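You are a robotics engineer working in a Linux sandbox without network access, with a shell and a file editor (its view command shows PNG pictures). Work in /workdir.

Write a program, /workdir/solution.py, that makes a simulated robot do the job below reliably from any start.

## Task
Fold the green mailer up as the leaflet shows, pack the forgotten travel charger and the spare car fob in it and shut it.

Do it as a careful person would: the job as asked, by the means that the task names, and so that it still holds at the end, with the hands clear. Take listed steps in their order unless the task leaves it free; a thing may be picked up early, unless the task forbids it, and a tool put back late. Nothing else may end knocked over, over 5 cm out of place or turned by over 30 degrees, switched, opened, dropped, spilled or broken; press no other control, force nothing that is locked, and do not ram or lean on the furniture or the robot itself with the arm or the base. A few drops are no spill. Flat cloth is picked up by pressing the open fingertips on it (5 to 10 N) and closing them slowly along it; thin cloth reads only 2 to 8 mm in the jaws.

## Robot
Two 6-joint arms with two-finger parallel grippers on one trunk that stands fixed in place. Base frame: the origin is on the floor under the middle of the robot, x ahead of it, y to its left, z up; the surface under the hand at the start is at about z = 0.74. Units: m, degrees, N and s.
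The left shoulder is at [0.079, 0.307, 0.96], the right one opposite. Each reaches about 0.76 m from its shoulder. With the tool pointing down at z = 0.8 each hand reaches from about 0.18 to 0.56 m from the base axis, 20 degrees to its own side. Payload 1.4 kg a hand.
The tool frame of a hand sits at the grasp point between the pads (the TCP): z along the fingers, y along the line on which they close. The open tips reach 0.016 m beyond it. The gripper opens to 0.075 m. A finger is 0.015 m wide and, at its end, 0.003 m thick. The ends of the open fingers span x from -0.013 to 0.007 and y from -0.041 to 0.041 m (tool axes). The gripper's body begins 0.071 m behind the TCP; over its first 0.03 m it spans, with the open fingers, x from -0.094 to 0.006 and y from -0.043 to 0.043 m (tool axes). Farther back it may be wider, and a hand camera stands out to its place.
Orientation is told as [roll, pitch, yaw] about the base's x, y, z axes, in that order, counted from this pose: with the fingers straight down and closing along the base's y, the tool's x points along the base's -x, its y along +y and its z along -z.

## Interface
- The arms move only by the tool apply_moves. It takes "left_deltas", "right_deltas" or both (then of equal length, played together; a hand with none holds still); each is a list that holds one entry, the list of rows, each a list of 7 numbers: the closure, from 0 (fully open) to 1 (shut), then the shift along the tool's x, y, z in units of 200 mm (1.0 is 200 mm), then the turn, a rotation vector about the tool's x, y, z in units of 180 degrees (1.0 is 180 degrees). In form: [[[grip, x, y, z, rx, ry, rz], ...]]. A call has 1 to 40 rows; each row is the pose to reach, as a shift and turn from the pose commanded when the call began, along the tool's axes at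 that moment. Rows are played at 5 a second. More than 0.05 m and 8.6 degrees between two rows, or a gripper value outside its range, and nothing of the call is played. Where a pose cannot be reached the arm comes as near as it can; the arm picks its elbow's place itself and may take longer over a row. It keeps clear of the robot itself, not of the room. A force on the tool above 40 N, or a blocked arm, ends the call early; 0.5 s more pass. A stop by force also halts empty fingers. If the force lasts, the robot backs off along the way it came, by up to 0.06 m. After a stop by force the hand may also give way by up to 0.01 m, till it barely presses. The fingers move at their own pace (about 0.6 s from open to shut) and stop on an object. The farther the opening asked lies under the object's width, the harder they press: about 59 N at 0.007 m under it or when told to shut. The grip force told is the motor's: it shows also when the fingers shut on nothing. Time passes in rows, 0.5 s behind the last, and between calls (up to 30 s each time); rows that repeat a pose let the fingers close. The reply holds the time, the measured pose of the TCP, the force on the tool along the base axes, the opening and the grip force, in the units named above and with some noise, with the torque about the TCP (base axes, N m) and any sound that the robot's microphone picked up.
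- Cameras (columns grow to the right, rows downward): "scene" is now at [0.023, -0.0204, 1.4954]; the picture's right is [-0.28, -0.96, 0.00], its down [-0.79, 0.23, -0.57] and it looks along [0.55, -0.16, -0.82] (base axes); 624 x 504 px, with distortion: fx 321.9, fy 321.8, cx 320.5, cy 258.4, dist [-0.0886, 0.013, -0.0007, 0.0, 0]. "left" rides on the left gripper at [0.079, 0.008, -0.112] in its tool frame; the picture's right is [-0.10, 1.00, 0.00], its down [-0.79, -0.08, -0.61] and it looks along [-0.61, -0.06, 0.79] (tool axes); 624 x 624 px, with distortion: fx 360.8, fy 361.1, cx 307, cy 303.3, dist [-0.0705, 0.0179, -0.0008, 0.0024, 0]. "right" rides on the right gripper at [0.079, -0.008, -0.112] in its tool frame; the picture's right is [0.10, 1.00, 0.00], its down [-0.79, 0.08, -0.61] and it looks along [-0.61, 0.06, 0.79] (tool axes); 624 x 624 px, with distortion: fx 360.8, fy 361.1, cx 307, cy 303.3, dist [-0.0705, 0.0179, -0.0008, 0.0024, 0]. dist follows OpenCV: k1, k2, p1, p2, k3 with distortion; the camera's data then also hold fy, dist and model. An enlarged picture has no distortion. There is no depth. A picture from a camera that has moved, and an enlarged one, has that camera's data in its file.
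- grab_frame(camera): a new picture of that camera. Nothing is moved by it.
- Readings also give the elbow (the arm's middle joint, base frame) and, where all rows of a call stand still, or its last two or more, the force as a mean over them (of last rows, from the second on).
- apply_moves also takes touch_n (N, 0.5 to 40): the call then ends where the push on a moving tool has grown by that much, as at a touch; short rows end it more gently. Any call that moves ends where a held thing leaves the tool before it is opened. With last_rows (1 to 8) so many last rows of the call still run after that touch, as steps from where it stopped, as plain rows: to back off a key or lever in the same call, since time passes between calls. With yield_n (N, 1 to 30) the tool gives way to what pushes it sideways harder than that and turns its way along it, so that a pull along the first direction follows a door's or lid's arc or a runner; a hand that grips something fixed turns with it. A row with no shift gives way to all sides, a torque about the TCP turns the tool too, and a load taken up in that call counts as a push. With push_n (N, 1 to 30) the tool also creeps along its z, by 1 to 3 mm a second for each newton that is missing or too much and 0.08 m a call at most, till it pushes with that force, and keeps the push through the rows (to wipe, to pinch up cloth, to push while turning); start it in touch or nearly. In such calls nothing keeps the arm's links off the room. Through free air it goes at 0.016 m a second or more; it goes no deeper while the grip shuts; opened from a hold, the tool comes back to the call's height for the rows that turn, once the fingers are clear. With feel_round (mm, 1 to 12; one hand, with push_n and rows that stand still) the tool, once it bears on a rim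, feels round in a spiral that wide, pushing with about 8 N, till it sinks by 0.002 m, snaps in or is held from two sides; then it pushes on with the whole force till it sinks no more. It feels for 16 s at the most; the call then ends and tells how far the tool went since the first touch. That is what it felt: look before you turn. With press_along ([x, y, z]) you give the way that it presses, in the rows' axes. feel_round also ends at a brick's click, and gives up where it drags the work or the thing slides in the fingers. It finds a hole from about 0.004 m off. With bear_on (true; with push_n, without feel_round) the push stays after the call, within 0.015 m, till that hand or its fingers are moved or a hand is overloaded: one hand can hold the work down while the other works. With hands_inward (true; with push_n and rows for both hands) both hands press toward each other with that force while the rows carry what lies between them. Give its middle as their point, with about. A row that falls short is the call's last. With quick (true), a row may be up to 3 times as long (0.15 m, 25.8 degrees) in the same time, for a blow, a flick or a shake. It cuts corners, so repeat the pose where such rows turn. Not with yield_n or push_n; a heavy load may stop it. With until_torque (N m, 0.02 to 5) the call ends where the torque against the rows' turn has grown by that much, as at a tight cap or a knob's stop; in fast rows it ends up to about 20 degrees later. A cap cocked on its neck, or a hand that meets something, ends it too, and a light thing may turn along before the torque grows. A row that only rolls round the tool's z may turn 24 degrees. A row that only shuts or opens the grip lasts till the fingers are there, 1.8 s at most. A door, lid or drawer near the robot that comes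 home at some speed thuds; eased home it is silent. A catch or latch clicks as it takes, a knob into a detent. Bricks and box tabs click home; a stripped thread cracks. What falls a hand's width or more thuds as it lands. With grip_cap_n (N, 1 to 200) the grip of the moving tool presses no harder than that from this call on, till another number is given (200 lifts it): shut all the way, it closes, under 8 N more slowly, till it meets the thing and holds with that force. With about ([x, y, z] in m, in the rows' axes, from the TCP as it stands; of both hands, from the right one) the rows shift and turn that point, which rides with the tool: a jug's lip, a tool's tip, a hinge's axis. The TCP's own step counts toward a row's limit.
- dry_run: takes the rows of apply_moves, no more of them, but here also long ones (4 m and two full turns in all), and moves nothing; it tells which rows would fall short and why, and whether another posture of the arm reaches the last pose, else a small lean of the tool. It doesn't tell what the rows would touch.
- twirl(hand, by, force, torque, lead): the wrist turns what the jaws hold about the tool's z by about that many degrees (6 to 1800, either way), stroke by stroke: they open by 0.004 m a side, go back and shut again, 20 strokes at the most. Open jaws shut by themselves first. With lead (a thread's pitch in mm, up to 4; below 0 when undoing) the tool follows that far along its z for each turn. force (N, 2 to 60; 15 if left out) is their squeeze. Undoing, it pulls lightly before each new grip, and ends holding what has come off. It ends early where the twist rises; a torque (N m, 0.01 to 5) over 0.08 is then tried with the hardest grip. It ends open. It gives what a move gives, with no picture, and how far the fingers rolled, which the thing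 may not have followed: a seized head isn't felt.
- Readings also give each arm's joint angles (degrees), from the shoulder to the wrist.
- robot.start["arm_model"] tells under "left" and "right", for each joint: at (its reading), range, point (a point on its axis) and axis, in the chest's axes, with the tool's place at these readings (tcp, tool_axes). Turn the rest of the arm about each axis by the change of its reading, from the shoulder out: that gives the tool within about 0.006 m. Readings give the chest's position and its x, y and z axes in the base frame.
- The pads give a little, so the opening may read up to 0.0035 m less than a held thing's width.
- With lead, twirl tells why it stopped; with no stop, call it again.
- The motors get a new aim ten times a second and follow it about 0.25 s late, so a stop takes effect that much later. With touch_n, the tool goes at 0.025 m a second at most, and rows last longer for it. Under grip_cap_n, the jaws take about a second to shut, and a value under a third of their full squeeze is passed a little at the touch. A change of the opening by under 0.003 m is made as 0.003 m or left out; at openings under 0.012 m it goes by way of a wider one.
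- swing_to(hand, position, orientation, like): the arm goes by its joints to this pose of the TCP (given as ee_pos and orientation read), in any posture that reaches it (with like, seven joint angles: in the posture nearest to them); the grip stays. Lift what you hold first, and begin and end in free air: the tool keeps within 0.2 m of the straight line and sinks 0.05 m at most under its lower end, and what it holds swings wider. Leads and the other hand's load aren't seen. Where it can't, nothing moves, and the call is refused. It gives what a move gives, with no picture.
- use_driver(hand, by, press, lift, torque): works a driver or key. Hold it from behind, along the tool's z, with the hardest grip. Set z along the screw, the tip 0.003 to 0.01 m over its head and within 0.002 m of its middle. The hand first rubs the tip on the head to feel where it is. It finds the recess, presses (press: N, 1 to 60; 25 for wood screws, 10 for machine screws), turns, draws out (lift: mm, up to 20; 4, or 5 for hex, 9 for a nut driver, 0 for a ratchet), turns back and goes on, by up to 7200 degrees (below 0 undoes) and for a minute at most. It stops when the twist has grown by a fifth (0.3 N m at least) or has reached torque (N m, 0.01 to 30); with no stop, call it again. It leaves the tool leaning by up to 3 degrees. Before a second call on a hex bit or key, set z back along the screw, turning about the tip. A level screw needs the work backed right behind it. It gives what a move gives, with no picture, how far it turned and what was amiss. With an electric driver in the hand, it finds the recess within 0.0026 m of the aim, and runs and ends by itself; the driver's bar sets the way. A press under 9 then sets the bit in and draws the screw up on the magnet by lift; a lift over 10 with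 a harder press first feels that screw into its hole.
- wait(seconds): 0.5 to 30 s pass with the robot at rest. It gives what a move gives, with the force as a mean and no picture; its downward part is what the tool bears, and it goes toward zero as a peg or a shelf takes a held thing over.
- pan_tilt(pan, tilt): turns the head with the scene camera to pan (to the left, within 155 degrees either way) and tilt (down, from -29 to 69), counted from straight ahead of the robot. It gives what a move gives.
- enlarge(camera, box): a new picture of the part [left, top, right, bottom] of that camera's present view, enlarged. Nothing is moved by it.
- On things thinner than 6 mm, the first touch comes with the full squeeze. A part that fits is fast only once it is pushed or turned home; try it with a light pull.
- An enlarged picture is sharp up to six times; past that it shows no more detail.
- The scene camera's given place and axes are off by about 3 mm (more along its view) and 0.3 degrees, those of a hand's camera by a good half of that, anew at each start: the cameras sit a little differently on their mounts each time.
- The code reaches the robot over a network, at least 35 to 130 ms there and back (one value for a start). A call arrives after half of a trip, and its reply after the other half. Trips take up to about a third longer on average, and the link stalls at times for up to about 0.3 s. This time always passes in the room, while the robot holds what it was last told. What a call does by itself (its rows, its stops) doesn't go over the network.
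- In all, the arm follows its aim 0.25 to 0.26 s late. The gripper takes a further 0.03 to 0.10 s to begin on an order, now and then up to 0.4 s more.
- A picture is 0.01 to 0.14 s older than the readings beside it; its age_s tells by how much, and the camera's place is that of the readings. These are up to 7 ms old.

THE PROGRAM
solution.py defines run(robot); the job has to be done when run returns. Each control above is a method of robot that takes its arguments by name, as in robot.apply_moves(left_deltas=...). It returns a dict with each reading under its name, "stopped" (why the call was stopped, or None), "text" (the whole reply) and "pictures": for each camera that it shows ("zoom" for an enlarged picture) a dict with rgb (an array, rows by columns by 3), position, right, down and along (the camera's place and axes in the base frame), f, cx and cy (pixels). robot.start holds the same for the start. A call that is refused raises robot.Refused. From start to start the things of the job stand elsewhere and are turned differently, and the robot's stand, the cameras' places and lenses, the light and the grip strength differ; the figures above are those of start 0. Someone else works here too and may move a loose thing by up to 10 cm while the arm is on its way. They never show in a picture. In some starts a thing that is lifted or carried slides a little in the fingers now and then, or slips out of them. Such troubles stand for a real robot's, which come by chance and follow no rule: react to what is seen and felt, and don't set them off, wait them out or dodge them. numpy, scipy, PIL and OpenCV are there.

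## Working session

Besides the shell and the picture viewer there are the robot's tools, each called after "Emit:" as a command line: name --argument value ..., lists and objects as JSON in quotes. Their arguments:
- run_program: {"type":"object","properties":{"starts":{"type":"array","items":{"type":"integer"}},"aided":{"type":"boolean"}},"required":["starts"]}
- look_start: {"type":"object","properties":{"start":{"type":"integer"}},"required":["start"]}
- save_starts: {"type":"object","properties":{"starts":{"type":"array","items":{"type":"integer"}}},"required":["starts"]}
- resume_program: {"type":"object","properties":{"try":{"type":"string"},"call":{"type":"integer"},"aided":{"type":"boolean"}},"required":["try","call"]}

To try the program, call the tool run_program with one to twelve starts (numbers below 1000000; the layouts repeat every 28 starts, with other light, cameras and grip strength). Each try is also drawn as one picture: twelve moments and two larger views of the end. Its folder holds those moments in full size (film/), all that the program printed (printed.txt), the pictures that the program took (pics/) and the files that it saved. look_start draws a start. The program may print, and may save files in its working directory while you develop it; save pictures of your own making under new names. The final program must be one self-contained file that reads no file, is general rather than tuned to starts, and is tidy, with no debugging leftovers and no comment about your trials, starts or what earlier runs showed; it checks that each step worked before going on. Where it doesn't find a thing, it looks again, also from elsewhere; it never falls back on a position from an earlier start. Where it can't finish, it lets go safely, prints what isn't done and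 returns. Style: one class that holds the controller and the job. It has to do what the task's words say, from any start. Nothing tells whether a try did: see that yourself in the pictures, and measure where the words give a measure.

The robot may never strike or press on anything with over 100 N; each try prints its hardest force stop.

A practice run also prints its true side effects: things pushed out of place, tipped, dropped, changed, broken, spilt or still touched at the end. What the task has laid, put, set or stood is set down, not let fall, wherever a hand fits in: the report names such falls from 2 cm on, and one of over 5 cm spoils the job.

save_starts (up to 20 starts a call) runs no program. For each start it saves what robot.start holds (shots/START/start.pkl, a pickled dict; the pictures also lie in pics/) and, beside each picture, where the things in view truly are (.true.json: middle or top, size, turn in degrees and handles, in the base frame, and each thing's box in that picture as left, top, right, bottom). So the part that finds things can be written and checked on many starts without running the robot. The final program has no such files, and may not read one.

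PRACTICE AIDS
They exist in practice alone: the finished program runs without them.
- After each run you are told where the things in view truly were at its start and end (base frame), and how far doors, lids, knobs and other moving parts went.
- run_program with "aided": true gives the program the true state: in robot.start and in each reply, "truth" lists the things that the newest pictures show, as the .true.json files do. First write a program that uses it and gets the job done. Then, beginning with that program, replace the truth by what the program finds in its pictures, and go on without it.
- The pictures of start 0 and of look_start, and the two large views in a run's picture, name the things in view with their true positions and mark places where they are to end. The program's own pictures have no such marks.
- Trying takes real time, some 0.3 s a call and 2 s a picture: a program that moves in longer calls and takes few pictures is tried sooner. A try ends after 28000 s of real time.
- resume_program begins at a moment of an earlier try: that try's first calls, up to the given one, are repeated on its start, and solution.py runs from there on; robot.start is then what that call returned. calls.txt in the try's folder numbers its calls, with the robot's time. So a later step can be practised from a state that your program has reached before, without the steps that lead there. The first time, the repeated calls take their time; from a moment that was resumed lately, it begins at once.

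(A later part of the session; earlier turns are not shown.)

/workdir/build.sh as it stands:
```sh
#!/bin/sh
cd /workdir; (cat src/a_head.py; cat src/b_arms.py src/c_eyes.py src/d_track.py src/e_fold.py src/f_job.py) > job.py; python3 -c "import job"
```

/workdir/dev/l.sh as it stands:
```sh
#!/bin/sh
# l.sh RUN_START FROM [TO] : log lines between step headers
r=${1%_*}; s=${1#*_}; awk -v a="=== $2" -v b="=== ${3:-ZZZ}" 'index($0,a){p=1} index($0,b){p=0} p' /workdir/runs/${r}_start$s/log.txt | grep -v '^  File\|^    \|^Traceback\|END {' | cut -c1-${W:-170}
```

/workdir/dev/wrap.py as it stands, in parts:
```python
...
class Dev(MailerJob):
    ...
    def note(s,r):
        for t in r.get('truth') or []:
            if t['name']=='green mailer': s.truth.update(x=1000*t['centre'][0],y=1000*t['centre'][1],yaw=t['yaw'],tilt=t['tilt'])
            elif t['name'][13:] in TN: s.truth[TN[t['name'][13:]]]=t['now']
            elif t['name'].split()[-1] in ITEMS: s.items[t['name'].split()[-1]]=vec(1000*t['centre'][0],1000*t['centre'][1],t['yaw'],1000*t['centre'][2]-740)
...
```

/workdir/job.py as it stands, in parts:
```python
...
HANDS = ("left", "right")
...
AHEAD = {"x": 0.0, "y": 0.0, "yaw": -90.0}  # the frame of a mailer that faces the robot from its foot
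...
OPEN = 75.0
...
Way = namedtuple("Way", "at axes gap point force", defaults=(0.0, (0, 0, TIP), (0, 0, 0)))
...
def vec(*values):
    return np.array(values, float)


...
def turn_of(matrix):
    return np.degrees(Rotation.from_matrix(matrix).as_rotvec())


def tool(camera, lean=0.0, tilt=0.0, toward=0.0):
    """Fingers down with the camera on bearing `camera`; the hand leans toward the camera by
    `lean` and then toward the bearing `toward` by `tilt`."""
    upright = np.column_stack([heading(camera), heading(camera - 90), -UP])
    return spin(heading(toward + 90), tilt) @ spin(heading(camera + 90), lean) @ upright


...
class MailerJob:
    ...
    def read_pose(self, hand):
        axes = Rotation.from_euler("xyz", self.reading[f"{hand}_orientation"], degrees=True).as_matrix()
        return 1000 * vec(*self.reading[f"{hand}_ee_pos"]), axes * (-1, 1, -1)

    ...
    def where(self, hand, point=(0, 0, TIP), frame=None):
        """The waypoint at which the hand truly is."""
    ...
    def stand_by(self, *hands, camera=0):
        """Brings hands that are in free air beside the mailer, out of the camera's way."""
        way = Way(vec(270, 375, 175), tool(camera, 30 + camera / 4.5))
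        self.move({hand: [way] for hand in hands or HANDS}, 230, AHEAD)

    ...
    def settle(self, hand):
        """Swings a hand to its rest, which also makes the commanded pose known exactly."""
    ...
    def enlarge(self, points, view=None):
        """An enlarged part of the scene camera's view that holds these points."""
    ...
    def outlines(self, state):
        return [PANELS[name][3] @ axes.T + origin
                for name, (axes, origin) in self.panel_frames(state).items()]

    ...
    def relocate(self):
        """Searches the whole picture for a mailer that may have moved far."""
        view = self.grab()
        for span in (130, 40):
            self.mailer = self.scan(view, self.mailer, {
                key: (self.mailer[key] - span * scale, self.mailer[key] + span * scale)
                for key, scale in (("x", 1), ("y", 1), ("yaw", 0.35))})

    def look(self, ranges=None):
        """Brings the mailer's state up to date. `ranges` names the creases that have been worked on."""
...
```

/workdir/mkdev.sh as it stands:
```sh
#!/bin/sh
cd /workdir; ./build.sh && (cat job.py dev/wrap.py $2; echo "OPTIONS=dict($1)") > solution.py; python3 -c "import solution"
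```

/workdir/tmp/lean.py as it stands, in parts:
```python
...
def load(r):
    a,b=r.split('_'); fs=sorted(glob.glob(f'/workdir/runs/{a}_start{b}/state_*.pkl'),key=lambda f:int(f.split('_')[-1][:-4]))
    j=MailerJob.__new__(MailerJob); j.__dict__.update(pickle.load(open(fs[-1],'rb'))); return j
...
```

Emit:
resume_program --try "083_start6052" --call 181 --aided true

```text
start 6052: the program ran to its end; ended at 211 s after 49 calls; force stops 0; side effects: none; picture: runs/086_start6052/film.png
truly, at the start (base frame, m): green mailer middle [0.38, -0.023, 0.741], turned -94.0 degrees; forgotten travel charger middle [0.517, 0.191, 0.75], turned -83.0 degrees; green mailer inside top [0.384, -0.023, 0.743], turned -94.0 degrees; spare car fob middle [0.415, -0.405, 0.748], turned -149.0 degrees; green mailer right wall top middle [0.37, -0.19, 0.741], turned to 0.0 degrees (shut 90.0, open 0.0); green mailer right outer wall middle [0.372, -0.153, 0.741], turned to -0.0 degrees (shut 90.0, open 0.0); green mailer right inner wall middle [0.367, -0.226, 0.741], turned to 0.0 degrees (shut 90.0, open 0.0); green mailer right front ear middle [0.283, -0.136, 0.741], turned to -0.0 degrees (shut 90.0, open 0.0); green mailer right back ear middle [0.462, -0.147, 0.741], turned to 0.0 degrees (shut 90.0, open 0.0); green mailer front wall middle [0.29, -0.017, 0.741], turned to 0.0 degrees (shut 90.0, open 0.0); green mailer back wall middle [0.471, -0.029, 0.741], turned to -0.0 degrees (shut 90.0, open 0.0); green mailer right lid wing middle [0.553, -0.144, 0.741], turned to 0.0 degrees (shut 90.0, open 0.0); green mailer lid middle [0.56, -0.035, 0.741], turned to -0.0 degrees (shut 90.0, open 0.0); green mailer left front ear middle [0.298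, 0.101, 0.741], turned to -0.0 degrees (shut 90.0, open 0.0); green mailer left inner wall middle [0.393, 0.18, 0.741], turned to 0.0 degrees (shut 90.0, open 0.0); green mailer left outer wall middle [0.388, 0.107, 0.741], turned to -0.0 degrees (shut 90.0, open 0.0)
truly, at the end (base frame, m): green mailer middle [0.388, 0.043, 0.741], turned -179.0 degrees; forgotten travel charger middle [0.572, 0.278, 0.75], turned -4.0 degrees; green mailer inside top [0.388, 0.039, 0.743], turned -179.0 degrees; spare car fob middle [0.407, -0.474, 0.748], turned 154.0 degrees; green mailer tuck flap middle [0.389, -0.045, 0.947], turned to 11.7 degrees (shut 90.0, open 0.0); green mailer front wall middle [0.387, 0.133, 0.747], turned to 9.3 degrees (shut 90.0, open 0.0); green mailer lid middle [0.389, -0.037, 0.862], turned to 0.8 degrees (shut 90.0, open 0.0); green mailer right front ear middle [0.268, 0.13, 0.747], turned to 0.1 degrees (shut 90.0, open 0.0); green mailer right lid wing middle [0.279, -0.038, 0.863], turned to 0.3 degrees (shut 90.0, open 0.0); green mailer left front ear middle [0.505, 0.134, 0.747], turned to 0.2 degrees (shut 90.0, open 0.0); green mailer left lid wing middle [0.499, -0.035, 0.863], turned to 0.3 degrees (shut 90.0, open 0.0); green mailer back wall middle [0.389, -0.021, 0.775], turned to 79.3 degrees (shut 90.0, open 0.0); green mailer right back ear middle [0.27, -0.023, 0.773], turned to -0.9 degrees (shut 90.0, open 0.0); green mailer right outer wall middle [0.258, 0.041, 0.741], turned to -0.0 degrees (shut 90.0, open 0.0); green mailer left back ear middle [0.508, -0.02, 0.773], turned to -0.9 degrees (shut 90.0, open 0.0); green mailer right wall top middle [0.221, 0.04, 0.741], turned to -0.1 degrees (shut 90.0, open 0.0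)
truly, parts that move: green mailer right wall top turns from 90 (shut) to 0 (open) degrees: 0 at the start, -0.1 to 0 on the way, -0.1 at the end; green mailer right outer wall turns from 90 (shut) to 0 (open) degrees: -0 at the start, -0 to 0.2 on the way, -0 at the end; green mailer right inner wall turns from 90 (shut) to 0 (open) degrees: 0 at the start, 0 to 0 on the way, 0 at the end; green mailer right front ear turns from 90 (shut) to 0 (open) degrees: -0 at the start, -0 to 0.1 on the way, 0.1 at the end; green mailer right back ear turns from 90 (shut) to 0 (open) degrees: 0 at the start, -7.1 to 0.3 on the way, -0.9 at the end; green mailer front wall turns from 90 (shut) to 0 (open) degrees: 0 at the start, 0 to 28.7 on the way, 9.3 at the end; green mailer back wall turns from 90 (shut) to 0 (open) degrees: -0 at the start, -0.1 to 138.5 on the way, 79.3 at the end; green mailer right lid wing turns from 90 (shut) to 0 (open) degrees: 0 at the start, 0 to 0.4 on the way, 0.3 at the end
```

```bash
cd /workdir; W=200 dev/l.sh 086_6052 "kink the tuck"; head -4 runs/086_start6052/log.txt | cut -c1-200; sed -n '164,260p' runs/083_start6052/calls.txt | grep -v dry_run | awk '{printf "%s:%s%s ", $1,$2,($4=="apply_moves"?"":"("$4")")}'
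```

```text
[6 t153] === kink the tuck flap (wall 11)
[8 t158]  r[304,0,30] e[1,-1,1] F[-2,1,0] | 
[10 t159]  r[304,0,0] e[1,0,-2] F[0,-2,1] | 
[10 t159]   table dz 1.7
[12 t160]  r[295,0,0] e[-2,0,-1] F[0,0,-1] |  y37
[14 t162]  r[216,0,3] e[1,-2,-5] F[1,4,28] |  y41
[16 t168]  r[216,0,3] e[1,-2,-6] F[0,4,27] w72.5 | 
[18 t169]  r[218,0,3] e[-2,-1,-5] F[0,0,26] w68.6 |  T32
[20 t172]  r[222,0,23] e[1,-2,-3] F[-2,0,0] |  T11
[22 t173]  r[270,375,175] e[0,0,-2] F[0,0,-1] | 
[23 t173] LOOK(0.6s) x393(+4.0) y39(-2.3) yaw-179(-0.2) F1(-8) T11(+0) LBE-4(-4)
[23 t173] === raise the back wall (wall 40)
[25 t176]  l[30,0,43] e[-1,1,2] F[1,1,-1] | 
[27 t178]  l[30,0,3] e[4,-2,-6] F[0,0,14] | 
[29 t180]  r[310,0,48] e[-1,0,2] F[-2,2,1] | 
[31 t182]  r[310,0,2] e[2,1,-3] F[1,0,1] | 
[31 t182]   table dz 3.0
[33 t184]  r[281,0,6] e[3,-1,-3] F[0,-2,-1] | 
[35 t186]  r[190,0,78] e[3,0,-7] F[1,-3,-2] |  B20 L12
[37 t188]  r[36,0,163] e[1,-2,-3] F[-2,0,0] |  B92 L9
[39 t192]  r[108,0,19] e[1,2,2] F[0,-1,1] |  B37 L1
[41 t195]  r[15,0,31] e[11,-2,-2] F[2,-8,6] |  RBE-5 B138 LBE-5
[44 t206]  r[89,0,43] e[1,1,1] F[-3,0,2] |  RBE-1 B79 LBE-1
[46 t208]  r[240,0,90] e[-1,-1,-1] F[0,1,-1] l[60,0,63] e[1,-2,-2] F[0,0,-2] |  y43
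[48 t210]  l[270,375,175] e[1,-1,-2] F[-1,0,-1] r[270,375,175] e[1,0,-2] F[1,0,0] | 
[49 t210] LOOK(0.6s) x391(+2.7) y40(-3.0) yaw-179(-0.3) F4(-5) B80(+1) T12(-0)
[49 t210] === raise the front wall (wall 93)
[4 t153]  l[270,375,175] e[-1,-2,1] F[-1,0,0] r[270,375,175] e[-1,-1,0] F[-2,0,-1] |  x389 y35 yaw-179 F9
[5 t153] RELOCATE x396(+6.8) y36(+1.1) yaw-178(+0.6) F-4(-13) LBE-3(-3)
[6 t153] LOOK(2.0s) x393(+4.2) y33(-2.0) yaw-179(-0.1) F1(-8) LBE-4(-4)
[6 t153] === kink the tuck flap (wall 11)
164:130.3(enlarge) 166:132.1 168:133.6 170:134.8 172:136.8 174:142.5 176:144.3 178:147.0 180:148.6 181:148.7(enlarge) 183:151.0 185:152.4 187:153.7 189:155.7 191:161.4 193:163.7 195:167.1 197:168.7 198:168.8(enlarge) 200:170.8 202:172.3 204:173.5 206:175.2 208:180.8 210:182.5 212:185.1 214:186.5 215:186.6(enlarge) 217:188.7 219:190.1 221:191.4 223:193.1 225:198.7 227:200.5 229:203.2 231:204.7 232:204.8(enlarge) 234:207.4 236:209.5 238:211.8 240:213.6 242:215.3 244:217.5 246:219.9 248:223.4 250:226.4 251:236.0(wait) 253:238.0 255:239.6 257:241.9 258:241.9(enlarge) 259:242.5(grab_frame) 260:243.4(enlarge) 
```

```bash
cd /workdir && cat > dev/x_at5.py <<'X'

class Dev(Dev):
    def __init__(s,robot,src=None,what=None,step=None,until=None,y=None):
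        s.f=open('log.txt','w',buffering=1); s.n=0; s.t0=time.time(); s.truth={}; s.items={}; s.meta=[]; s.until=until; s.shown={}
        d=next(d for d in (pickle.load(open(f,'rb')) for f in glob.glob(f'/workdir/runs/{src}/state_*.pkl')) if d['what'].startswith(what))
        d.pop('what'); s.skip=step; s.__dict__.update(d); s.robot=robot; s.reading=robot.start; s.held=None; s.n=0; s.failed_grips={h:[] for h in HANDS}; s.shown={}
        s.command={h:(*s.read_pose(h),OPEN) for h in HANDS}
        for h in HANDS: s.settle(h)
        s.stand_by(camera=-90)
        if y: s.mailer['y']=y
        s.note(robot.start); s.relocate(); s.look({'front':(0,30),'tuck':(0,30)}); s.look({'back':(0,100)}); s.film=1
    def move(s,paths,speed=180,frame=None,**k):
        super().move(paths,speed,frame,**k)
        if getattr(s,'film',0): s.enlarge(np.vstack(s.outlines(s.mailer))+(0,0,40))
    def attempt(s,step):
        super().attempt(step._replace(tries=1))
X
./mkdev.sh "src='086_start6052',what='raise the back',step='raise the back wall',until='raise the front',y=140" dev/x_at5.py
```

```text
(no output)
```

Emit:
resume_program --try "083_start6052" --call 260 --aided true

```text
start 6052: the program ran to its end; ended at 289 s after 45 calls; force stops 0; side effects: none; picture: runs/087_start6052/film.png
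truly, at the start (base frame, m): green mailer middle [0.38, -0.023, 0.741], turned -94.0 degrees; forgotten travel charger middle [0.517, 0.191, 0.75], turned -83.0 degrees; green mailer inside top [0.384, -0.023, 0.743], turned -94.0 degrees; spare car fob middle [0.415, -0.405, 0.748], turned -149.0 degrees; green mailer right wall top middle [0.37, -0.19, 0.741], turned to 0.0 degrees (shut 90.0, open 0.0); green mailer right outer wall middle [0.372, -0.153, 0.741], turned to -0.0 degrees (shut 90.0, open 0.0); green mailer right inner wall middle [0.367, -0.226, 0.741], turned to 0.0 degrees (shut 90.0, open 0.0); green mailer right front ear middle [0.283, -0.136, 0.741], turned to -0.0 degrees (shut 90.0, open 0.0); green mailer right back ear middle [0.462, -0.147, 0.741], turned to 0.0 degrees (shut 90.0, open 0.0); green mailer front wall middle [0.29, -0.017, 0.741], turned to 0.0 degrees (shut 90.0, open 0.0); green mailer back wall middle [0.471, -0.029, 0.741], turned to -0.0 degrees (shut 90.0, open 0.0); green mailer right lid wing middle [0.553, -0.144, 0.741], turned to 0.0 degrees (shut 90.0, open 0.0); green mailer lid middle [0.56, -0.035, 0.741], turned to -0.0 degrees (shut 90.0, open 0.0); green mailer left front ear middle [0.298, 0.101, 0.741], turned to -0.0 degrees (shut 90.0, open 0.0); green mailer left inner wall middle [0.393, 0.18, 0.741], turned to 0.0 degrees (shut 90.0, open 0.0); green mailer left outer wall middle [0.388, 0.107, 0.741], turned to -0.0 degrees (shut 90.0, open 0.0)
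truly, at the end (base frame, m): green mailer middle [0.384, 0.136, 0.741], turned 180.0 degrees; forgotten travel charger middle [0.572, 0.278, 0.75], turned -4.0 degrees; green mailer inside top [0.384, 0.132, 0.743], turned 180.0 degrees; spare car fob middle [0.407, -0.474, 0.748], turned 154.0 degrees; green mailer front wall middle [0.385, 0.226, 0.748], turned to 12.1 degrees (shut 90.0, open 0.0); green mailer right front ear middle [0.266, 0.225, 0.748], turned to 0.1 degrees (shut 90.0, open 0.0); green mailer tuck flap middle [0.384, 0.052, 0.948], turned to 13.5 degrees (shut 90.0, open 0.0); green mailer lid middle [0.384, 0.058, 0.863], turned to 0.3 degrees (shut 90.0, open 0.0); green mailer left front ear middle [0.503, 0.224, 0.748], turned to 0.2 degrees (shut 90.0, open 0.0); green mailer right lid wing middle [0.274, 0.059, 0.863], turned to 0.4 degrees (shut 90.0, open 0.0); green mailer back wall middle [0.384, 0.073, 0.775], turned to 80.6 degrees (shut 90.0, open 0.0); green mailer left lid wing middle [0.493, 0.058, 0.863], turned to 0.3 degrees (shut 90.0, open 0.0); green mailer right outer wall middle [0.254, 0.136, 0.742], turned to 0.0 degrees (shut 90.0, open 0.0); green mailer right back ear middle [0.265, 0.073, 0.773], turned to -1.0 degrees (shut 90.0, open 0.0); green mailer right wall top middle [0.217, 0.137, 0.742], turned to -0.1 degrees (shut 90.0, open 0.0); green mailer left outer wall middle [0.514, 0.135, 0.742], turned to 0.0 degrees (shut 90.0, open 0.0)
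truly, parts that move: green mailer right wall top turns from 90 (shut) to 0 (open) degrees: 0 at the start, -0.1 to 0 on the way, -0.1 at the end; green mailer right outer wall turns from 90 (shut) to 0 (open) degrees: -0 at the start, -0 to 0.6 on the way, 0 at the end; green mailer right inner wall turns from 90 (shut) to 0 (open) degrees: 0 at the start, -0.1 to 0 on the way, -0.1 at the end; green mailer right front ear turns from 90 (shut) to 0 (open) degrees: -0 at the start, -0 to 0.1 on the way, 0.1 at the end; green mailer right back ear turns from 90 (shut) to 0 (open) degrees: 0 at the start, -10.4 to 0.5 on the way, -1 at the end; green mailer front wall turns from 90 (shut) to 0 (open) degrees: 0 at the start, 0 to 12.1 on the way, 12.1 at the end; green mailer back wall turns from 90 (shut) to 0 (open) degrees: -0 at the start, -0 to 140.1 on the way, 80.6 at the end; green mailer right lid wing turns from 90 (shut) to 0 (open) degrees: 0 at the start, 0 to 0.4 on the way, 0.4 at the end
```

```bash
cd /workdir; cut -c1-200 runs/087_start6052/log.txt | head -30
```

```text
[4 t248]  l[270,375,175] e[0,0,-1] F[-3,0,-1] r[270,375,175] e[1,-2,0] F[0,0,0] |  x385 y137 yaw-180 tilt14 F12 B14 T14
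[5 t248] RELOCATE x393(+8.0) y140(+3.0) yaw-180(+0.1) F1(-11) B-3(-17) T11(-3) LBE-4(-4)
[6 t248] LOOK(2.0s) x389(+4.5) y136(-0.7) yaw-180(-0.1) F34(+22) B-2(-16) T15(+1) LBE-4(-4) LO3(+3)
[7 t248] LOOK(0.7s) x389(+4.1) y136(-0.6) yaw-180(-0.1) F33(+21) B-2(-16) T16(+2) LBE-3(-4)
[7 t248] === raise the back wall (wall 14)
[9 t254]  l[30,0,43] e[0,0,0] F[0,0,1] | 
[12 t256]  l[30,0,3] e[3,0,-7] F[1,0,12] |  y135 yaw180 tilt0
[15 t258]  r[310,0,48] e[0,0,1] F[-3,2,1] | 
[18 t260]  r[310,0,2] e[2,0,-3] F[0,0,1] | 
[19 t260]   table dz 2.9
[21 t262]  r[281,0,7] e[1,-1,-3] F[2,0,-2] | 
[24 t264]  r[190,0,78] e[2,0,0] F[-1,-2,0] |  B28 L4
[27 t267]  r[36,0,163] e[1,0,3] F[0,0,0] |  B93 L8
[30 t270]  r[108,0,19] e[1,0,2] F[0,0,1] |  B38 L1
[33 t273]  r[15,0,31] e[11,-1,1] F[-4,-9,9] |  RBE-7 B139 LBE-7
[37 t285]  r[89,0,43] e[-1,1,1] F[0,-2,2] |  RBE-1 B81 LBE-1
[40 t287]  r[240,0,90] e[0,-1,-2] F[-2,1,-1] l[60,0,63] e[-1,-2,-1] F[0,0,0] | 
[43 t289]  l[270,375,175] e[1,0,-1] F[-1,1,-1] r[270,375,175] e[1,-1,-1] F[2,0,0] | 
[45 t289] LOOK(0.7s) x386(+1.7) y132(-4.4) yaw-180(-0.3) F21(+9) B81(+1) T11(-2) LFE-3(-3)
[45 t289] === raise the front wall (wall 95)
[45 t289] END {'x': 384.0, 'y': 136.0, 'yaw': 180.0, 'tilt': 0, 'right rim': -0.1, 'right outer': 0.0, 'right inner': -0.1, 'right front ear': 0.1, 'right back ear': -1.0, 'front': 12.1, 'back': 80.6,
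```

```bash
cd /workdir && cat > dev/x_sync.py <<'X'

class Dev(Dev):
    def __init__(s,robot,src=None):
        s.f=open('log.txt','w',buffering=1); s.n=0; s.t0=time.time(); s.truth={}; s.items={}; s.meta=[]; s.shown={}
        d=next(d for d in (pickle.load(open(f,'rb')) for f in glob.glob(f'/workdir/runs/{src}/state_*.pkl')) if d['what'].startswith('kink the front'))
        s.__dict__.update(d); s.robot=robot; s.reading=robot.start
    def run(s):
        for h in HANDS:
            w=s.where(h,frame=AHEAD); way=Way(vec(270,375,175),tool(-90,10))
            print(h,np.round(w.at-way.at),np.round(turn_of(w.axes@way.axes.T)))
X
./mkdev.sh "src='084_start6052'" dev/x_sync.py
```

```text
(no output)
```

Emit:
resume_program --try "083_start6052" --call 232

```text
start 6052: the program ran to its end; ended at 205 s after 0 calls; force stops 0; side effects: none; picture: runs/088_start6052/film.png
truly, at the start (base frame, m): green mailer middle [0.38, -0.023, 0.741], turned -94.0 degrees; forgotten travel charger middle [0.517, 0.191, 0.75], turned -83.0 degrees; green mailer inside top [0.384, -0.023, 0.743], turned -94.0 degrees; spare car fob middle [0.415, -0.405, 0.748], turned -149.0 degrees; green mailer right wall top middle [0.37, -0.19, 0.741], turned to 0.0 degrees (shut 90.0, open 0.0); green mailer right outer wall middle [0.372, -0.153, 0.741], turned to -0.0 degrees (shut 90.0, open 0.0); green mailer right inner wall middle [0.367, -0.226, 0.741], turned to 0.0 degrees (shut 90.0, open 0.0); green mailer right front ear middle [0.283, -0.136, 0.741], turned to -0.0 degrees (shut 90.0, open 0.0); green mailer right back ear middle [0.462, -0.147, 0.741], turned to 0.0 degrees (shut 90.0, open 0.0); green mailer front wall middle [0.29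, -0.017, 0.741], turned to 0.0 degrees (shut 90.0, open 0.0); green mailer back wall middle [0.471, -0.029, 0.741], turned to -0.0 degrees (shut 90.0, open 0.0); green mailer right lid wing middle [0.553, -0.144, 0.741], turned to 0.0 degrees (shut 90.0, open 0.0); green mailer lid middle [0.56, -0.035, 0.741], turned to -0.0 degrees (shut 90.0, open 0.0); green mailer left front ear middle [0.298, 0.101, 0.741], turned to -0.0 degrees (shut 90.0, open 0.0); green mailer left inner wall middle [0.393, 0.18, 0.741], turned to 0.0 degrees (shut 90.0, open 0.0); green mailer left outer wall middle [0.388, 0.107, 0.741], turned to -0.0 degrees (shut 90.0, open 0.0)
truly, at the end (base frame, m): green mailer middle [0.387, 0.025, 0.742], turned -179.0 degrees; forgotten travel charger middle [0.572, 0.278, 0.75], turned -4.0 degrees; green mailer inside top [0.387, 0.021, 0.743], turned -179.0 degrees; spare car fob middle [0.407, -0.474, 0.748], turned 154.0 degrees; green mailer tuck flap middle [0.39, -0.24, 0.748], turned to 13.1 degrees (shut 90.0, open 0.0); green mailer lid middle [0.389, -0.156, 0.742], turned to -0.0 degrees (shut 90.0, open 0.0); green mailer right lid wing middle [0.279, -0.157, 0.742], turned to 0.4 degrees (shut 90.0, open 0.0); green mailer left lid wing middle [0.499, -0.154, 0.742], turned to 0.3 degrees (shut 90.0, open 0.0); green mailer back wall middle [0.388, -0.066, 0.742], turned to -0.0 degrees (shut 90.0, open 0.0); green mailer front wall middle [0.386, 0.115, 0.748], turned to 12.1 degrees (shut 90.0, open 0.0); green mailer right back ear middle [0.269, -0.066, 0.742], turned to 0.5 degrees (shut 90.0, open 0.0); green mailer left back ear middle [0.507, -0.063, 0.742], turned to 0.2 degrees (shut 90.0, open 0.0); green mailer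 left front ear middle [0.504, 0.115, 0.748], turned to 0.2 degrees (shut 90.0, open 0.0); green mailer right front ear middle [0.267, 0.112, 0.748], turned to 0.1 degrees (shut 90.0, open 0.0); green mailer right outer wall middle [0.257, 0.023, 0.742], turned to 0.0 degrees (shut 90.0, open 0.0); green mailer left outer wall middle [0.517, 0.026, 0.742], turned to 0.0 degrees (shut 90.0, open 0.0)
truly, parts that move: green mailer right wall top turns from 90 (shut) to 0 (open) degrees: 0 at the start, 0 to 0 on the way, 0 at the end; green mailer right outer wall turns from 90 (shut) to 0 (open) degrees: -0 at the start, -0 to -0 on the way, 0 at the end; green mailer right inner wall turns from 90 (shut) to 0 (open) degrees: 0 at the start, 0 to 0 on the way, 0 at the end; green mailer right front ear turns from 90 (shut) to 0 (open) degrees: -0 at the start, -0 to 0.1 on the way, 0.1 at the end; green mailer right back ear turns from 90 (shut) to 0 (open) degrees: 0 at the start, 0 to 0.5 on the way, 0.5 at the end; green mailer front wall turns from 90 (shut) to 0 (open) degrees: 0 at the start, 0 to 12.1 on the way, 12.1 at the end; green mailer back wall turns from 90 (shut) to 0 (open) degrees: -0 at the start, -0 to -0 on the way, -0 at the end; green mailer right lid wing turns from 90 (shut) to 0 (open) degrees: 0 at the start, 0 to 0.4 on the way, 0.4 at the end
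left [-0. 21. 65.] [-2. -1.  2.]
right [ 1. -1. -4.] [ 0. -0. -0.]
```

```bash
cd /workdir; grep -h '!!' runs/*/log.txt | sed -e 's/^\[[^]]*\] *//' -e 's/[0-9.]\+/N/g' | sort | uniq -c | sort -rn | head -30 | cut -c1-260; grep -rh "of reach" runs/0[0-4]*/printed.txt | sed -e 's/[0-9.]\+/N/g' | sort | uniq -c | sort -rn | head -8 | cut -c1-420; cat > dev/x_text.py <<'X'

def run(robot):
    print(robot.start.get('stopped')); print(robot.start['text'][:1500])
X
./mkdev.sh "" dev/x_text.py
```

```text
    128 !! heard: click, click
     25 !! stopped in row N (left hand): the held thing left the tool; the commanded pose is now the measured one
      8 !! right hand out of reach, approached as far as the arm can: row N (row N: joint N at its end (N is at the shoulder); short by N m and N degrees)
      8 !! left hand would fall short: row N (row N: joint N at its end (N is at the shoulder); short by N m and N degrees; no clear posture reaches the last pose from here; it does with the tool turned by
      7 !! left hand out of reach, approached as far as the arm can: row N (row N: the arm would meet the robot's body; short by N m and N degrees)
      6 !! right hand would fall short: row N, N, N, N, N, N (row N: joint N at its end (N is at the shoulder); short by N m and N degrees; no clear posture reaches the last pose from here; it does with th
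      6 !! right hand out of reach, approached as far as the arm can: row N (row N: the arm would meet the robot's body; short by N m and N degrees)
      6 !! left hand would fall short: row N, N (row N: the arm would meet the robot's body; short by N m and N degrees; no clear posture reaches the last pose from here; it does with the tool turned by [-
      5 !! stopped in row N (right hand): the held thing left the tool; the commanded pose is now the measured one
      5 !! stopped in row N (right hand): the force on the tool passed its limit at N N (the readings are from after the stop); the commanded pose is now the measured one
      5 !! right hand would fall short: row N, N (row N: the arm would meet the other arm; short by N m and N degrees; another posture of the arm reaches the last pose)
      5 !! right hand would fall short: row N, N (row N: joint N at its end (N is at the shoulder); short by N m and N degrees; no clear posture reaches the last pose from here; it does with the tool turne
      5 !! left hand would fall short: row N, N (row N: joint N at its end (N is at the shoulder); short by N m and N degrees; no clear posture reaches the last pose from here; it does with the tool turned
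      4 !! right hand would fall short: row N, N, N, N, N, N, N (row N: joint N at its end (N is at the shoulder); short by N m and N degrees; no clear posture reaches the last pose from here; it does with 
      4 !! right hand would fall short: row N, N, N, N, N (row N: joint N at its end (N is at the shoulder); short by N m and N degrees; no clear posture reaches the last pose from here; it does with the t
      4 !! right hand would fall short: row N, N, N (row N: the arm would meet the other arm; short by N m and N degrees; no clear posture reaches the last pose from here; it does with the tool turned 
      4 !! right hand would fall short: row N, N, N (row N: joint N at its end (N is at the shoulder); short by N m and N degrees; no clear posture reaches the last pose from here; it does with the tool tu
      4 !! left hand would fall short: row N, N, N, N, N (row N: the arm would meet the robot's body; short by N m and N degrees; no clear posture reaches the last pose from here; it does with the tool tur
      4 !! left hand out of reach, approached as far as the arm can: row N (row N: joint N at its end (N is at the shoulder); short by N m and N degrees)
      3 !! stopped in row N (left hand): the force on the tool passed its limit at N N (the readings are from after the stop); the commanded pose is now the measured one
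      3 !! right hand would fall short: row N, N, N, N, N, N, N (row N: joint N at its end (N is at the shoulder); short by N m and N degrees; no clear posture reaches the last pose from here; it does with
      2 !! right hand would fall short: row N, N, N, N (row N: joint N at its end (N is at the shoulder); short by N m and N degrees; no clear posture reaches the last pose from here; it does with the tool
      2 !! right hand would fall short: row N, N, N (row N: the arm would meet the other arm; short by N m and N degrees; another posture of the arm reaches the last pose)
      2 !! left hand would fall short: row N, N (row N: joint N at its end (N is at the shoulder); short by N m and N degrees; no clear posture reaches the last pose from here; it does with the tool turned 
      1 !! stopped (left hand): the force on the tool passed its limit at N N (the readings are from after the stop); the commanded pose is now the measured one
      1 !! right hand would fall short: row N, N, N, N (row N: the arm would meet the robot's body; short by N m and N degrees; another posture of the arm reaches the last pose)
      1 !! right hand would fall short: row N, N, N, N (row N: joint N at its end (N is at the shoulder); short by N m and N degrees; no clear posture reaches the last pose from here; it does with the tool 
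      1 !! right hand would fall short: row N, N (row N: the arm would meet the robot's body; short by N m and N degrees; no clear posture reaches the last pose from here; it does with the tool turned by [
      1 !! right hand would fall short: row N, N (row N: joint N at its end (N is at the shoulder); short by N m and N degrees; no clear posture reaches the last pose from here; it does with the tool turned
      1 !! right hand would fall short: row N (row N: joint N at its end (N is at the shoulder); short by N m and N degrees; no clear posture reaches the last pose from here; it does with the tool turned by
      3   !! right hand out of reach, approached as far as the arm can: row N (row N: the arm would meet the robot's body; short by N m and N degrees)
      1   !! right hand out of reach, approached as far as the arm can: row N (row N: the arm would meet the other arm; short by N m and N degrees)
      1   !! left hand out of reach, approached as far as the arm can: row N (row N: the arm would meet the robot's body; short by N m and N degrees)
```

Emit:
resume_program --try "083_start6052" --call 193

```text
start 6052: the program ran to its end; ended at 164 s after 0 calls; force stops 0; side effects: lp box is still touched; picture: runs/089_start6052/film.png
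truly, at the start (base frame, m): green mailer middle [0.38, -0.023, 0.741], turned -94.0 degrees; forgotten travel charger middle [0.517, 0.191, 0.75], turned -83.0 degrees; green mailer inside top [0.384, -0.023, 0.743], turned -94.0 degrees; spare car fob middle [0.415, -0.405, 0.748], turned -149.0 degrees; green mailer right wall top middle [0.37, -0.19, 0.741], turned to 0.0 degrees (shut 90.0, open 0.0); green mailer right outer wall middle [0.372, -0.153, 0.741], turned to -0.0 degrees (shut 90.0, open 0.0); green mailer right inner wall middle [0.367, -0.226, 0.741], turned to 0.0 degrees (shut 90.0, open 0.0); green mailer right front ear middle [0.283, -0.136, 0.741], turned to -0.0 degrees (shut 90.0, open 0.0); green mailer right back ear middle [0.462, -0.147, 0.741], turned to 0.0 degrees (shut 90.0, open 0.0); green mailer front wall middle [0.29, -0.017, 0.741], turned to 0.0 degrees (shut 90.0, open 0.0); green mailer back wall middle [0.471, -0.029, 0.741], turned to -0.0 degrees (shut 90.0, open 0.0); green mailer right lid wing middle [0.553, -0.144, 0.741], turned to 0.0 degrees (shut 90.0, open 0.0); green mailer lid middle [0.56, -0.035, 0.741], turned to -0.0 degrees (shut 90.0, open 0.0); green mailer left front ear middle [0.298, 0.101, 0.741], turned to -0.0 degrees (shut 90.0, open 0.0); green mailer left inner wall middle [0.393, 0.18, 0.741], turned to 0.0 degrees (shut 90.0, open 0.0); green mailer left outer wall middle [0.388, 0.107, 0.741], turned to -0.0 degrees (shut 90.0, open 0.0)
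truly, at the end (base frame, m): green mailer middle [0.39, 0.021, 0.741], turned -180.0 degrees; forgotten travel charger middle [0.572, 0.278, 0.75], turned -4.0 degrees; green mailer inside top [0.39, 0.017, 0.743], turned -180.0 degrees; spare car fob middle [0.407, -0.474, 0.748], turned 154.0 degrees; green mailer front wall middle [0.389, 0.111, 0.749], turned to 13.1 degrees (shut 90.0, open 0.0); green mailer left front ear middle [0.508, 0.11, 0.749], turned to 0.2 degrees (shut 90.0, open 0.0); green mailer right front ear middle [0.271, 0.109, 0.749], turned to 0.1 degrees (shut 90.0, open 0.0); green mailer left outer wall middle [0.52, 0.022, 0.742], turned to 0.1 degrees (shut 90.0, open 0.0); green mailer right outer wall middle [0.26, 0.02, 0.742], turned to 0.5 degrees (shut 90.0, open 0.0); green mailer back wall middle [0.39, -0.07, 0.742], turned to 0.0 degrees (shut 90.0, open 0.0); green mailer left wall top middle [0.557, 0.022, 0.742], turned to -0.0 degrees (shut 90.0, open 0.0); green mailer right wall top middle [0.223, 0.02, 0.742], turned to -0.1 degrees (shut 90.0, open 0.0); green mailer tuck flap middle [0.391, -0.245, 0.742], turned to 0.0 degrees (shut 90.0, open 0.0); green mailer left back ear middle [0.509, -0.068, 0.742], turned to 0.2 degrees (shut 90.0, open 0.0); green mailer right back ear middle [0.272, -0.069, 0.742], turned to 0.5 degrees (shut 90.0, open 0.0); green mailer left inner wall middle [0.593, 0.022, 0.742], turned to -0.0 degrees (shut 90.0, open 0.0)
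truly, parts that move: green mailer right wall top turns from 90 (shut) to 0 (open) degrees: 0 at the start, -0.1 to 0 on the way, -0.1 at the end; green mailer right outer wall turns from 90 (shut) to 0 (open) degrees: -0 at the start, -0 to 0.5 on the way, 0.5 at the end; green mailer right inner wall turns from 90 (shut) to 0 (open) degrees: 0 at the start, 0 to 0 on the way, 0 at the end; green mailer right front ear turns from 90 (shut) to 0 (open) degrees: -0 at the start, -0 to 0.1 on the way, 0.1 at the end; green mailer right back ear turns from 90 (shut) to 0 (open) degrees: 0 at the start, 0 to 0.5 on the way, 0.5 at the end; green mailer front wall turns from 90 (shut) to 0 (open) degrees: 0 at the start, 0 to 36.4 on the way, 13.1 at the end; green mailer back wall turns from 90 (shut) to 0 (open) degrees: -0 at the start, -0 to -0 on the way, 0 at the end; green mailer right lid wing turns from 90 (shut) to 0 (open) degrees: 0 at the start, 0 to 0.3 on the way, 0.3 at the end
None
t: 163.7
left_ee_pos: [0.3864, 0.0796, 0.764]
left_orientation: [19.9, -4.7, 1.3]
left_ft_force: [-1.1, 1.5, 24.9]
left_torque: [-0.63, 0.02, 0.12]
left_grip_width: 0.0658
left_grip_force: 8.4
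left_joint angles: [37.6, 55.9, 0.0, 74.1, 59.3, 108.2, 41.3]
left_elbow: [0.249, 0.1539, 1.108]
right_ee_pos: [0.3712, -0.27, 0.9359]
right_orientation: [-0.2, -8.1, 1.7]
right_ft_force: [-0.2, -0.1, -0.8]
right_torque: [0.01, 0.02, -0.05]
right_grip_width: 0.0
right_grip_force: 39.1
right_joint angles: [5.3, 11.5, 0.0, 101.0, 59.3, 90.7, 3.6]
right_elbow: [0.1331, -0.2931, 1.219]
left joints allow a turn about the tool's z of: [170.0, -70.0]
chest position: [-0.0003, -0.0001, 0.9599]
chest axes: [[1.0, 0.0, 0.0003], [0.0, 1.0, 0.0001], [-0.0003, -0.0001, 1.0]]
head pan, tilt: [-0.1, 60.1]
```

```bash
cd /workdir; sed -n '181,199p' runs/083_start6052/calls.txt | cut -c1-200
```

```text
181 148.7 s enlarge
182 149.4 s dry_run
183 151.0 s apply_moves
184 151.0 s dry_run
185 152.4 s apply_moves
186 152.6 s dry_run
187 153.7 s apply_moves
188 153.8 s dry_run
189 155.7 s apply_moves
190 155.8 s dry_run
191 161.4 s apply_moves
192 161.4 s dry_run
193 163.7 s apply_moves
194 164.3 s dry_run
195 167.1 s apply_moves
196 167.2 s dry_run
197 168.7 s apply_moves
198 168.8 s enlarge
199 169.4 s dry_run
```

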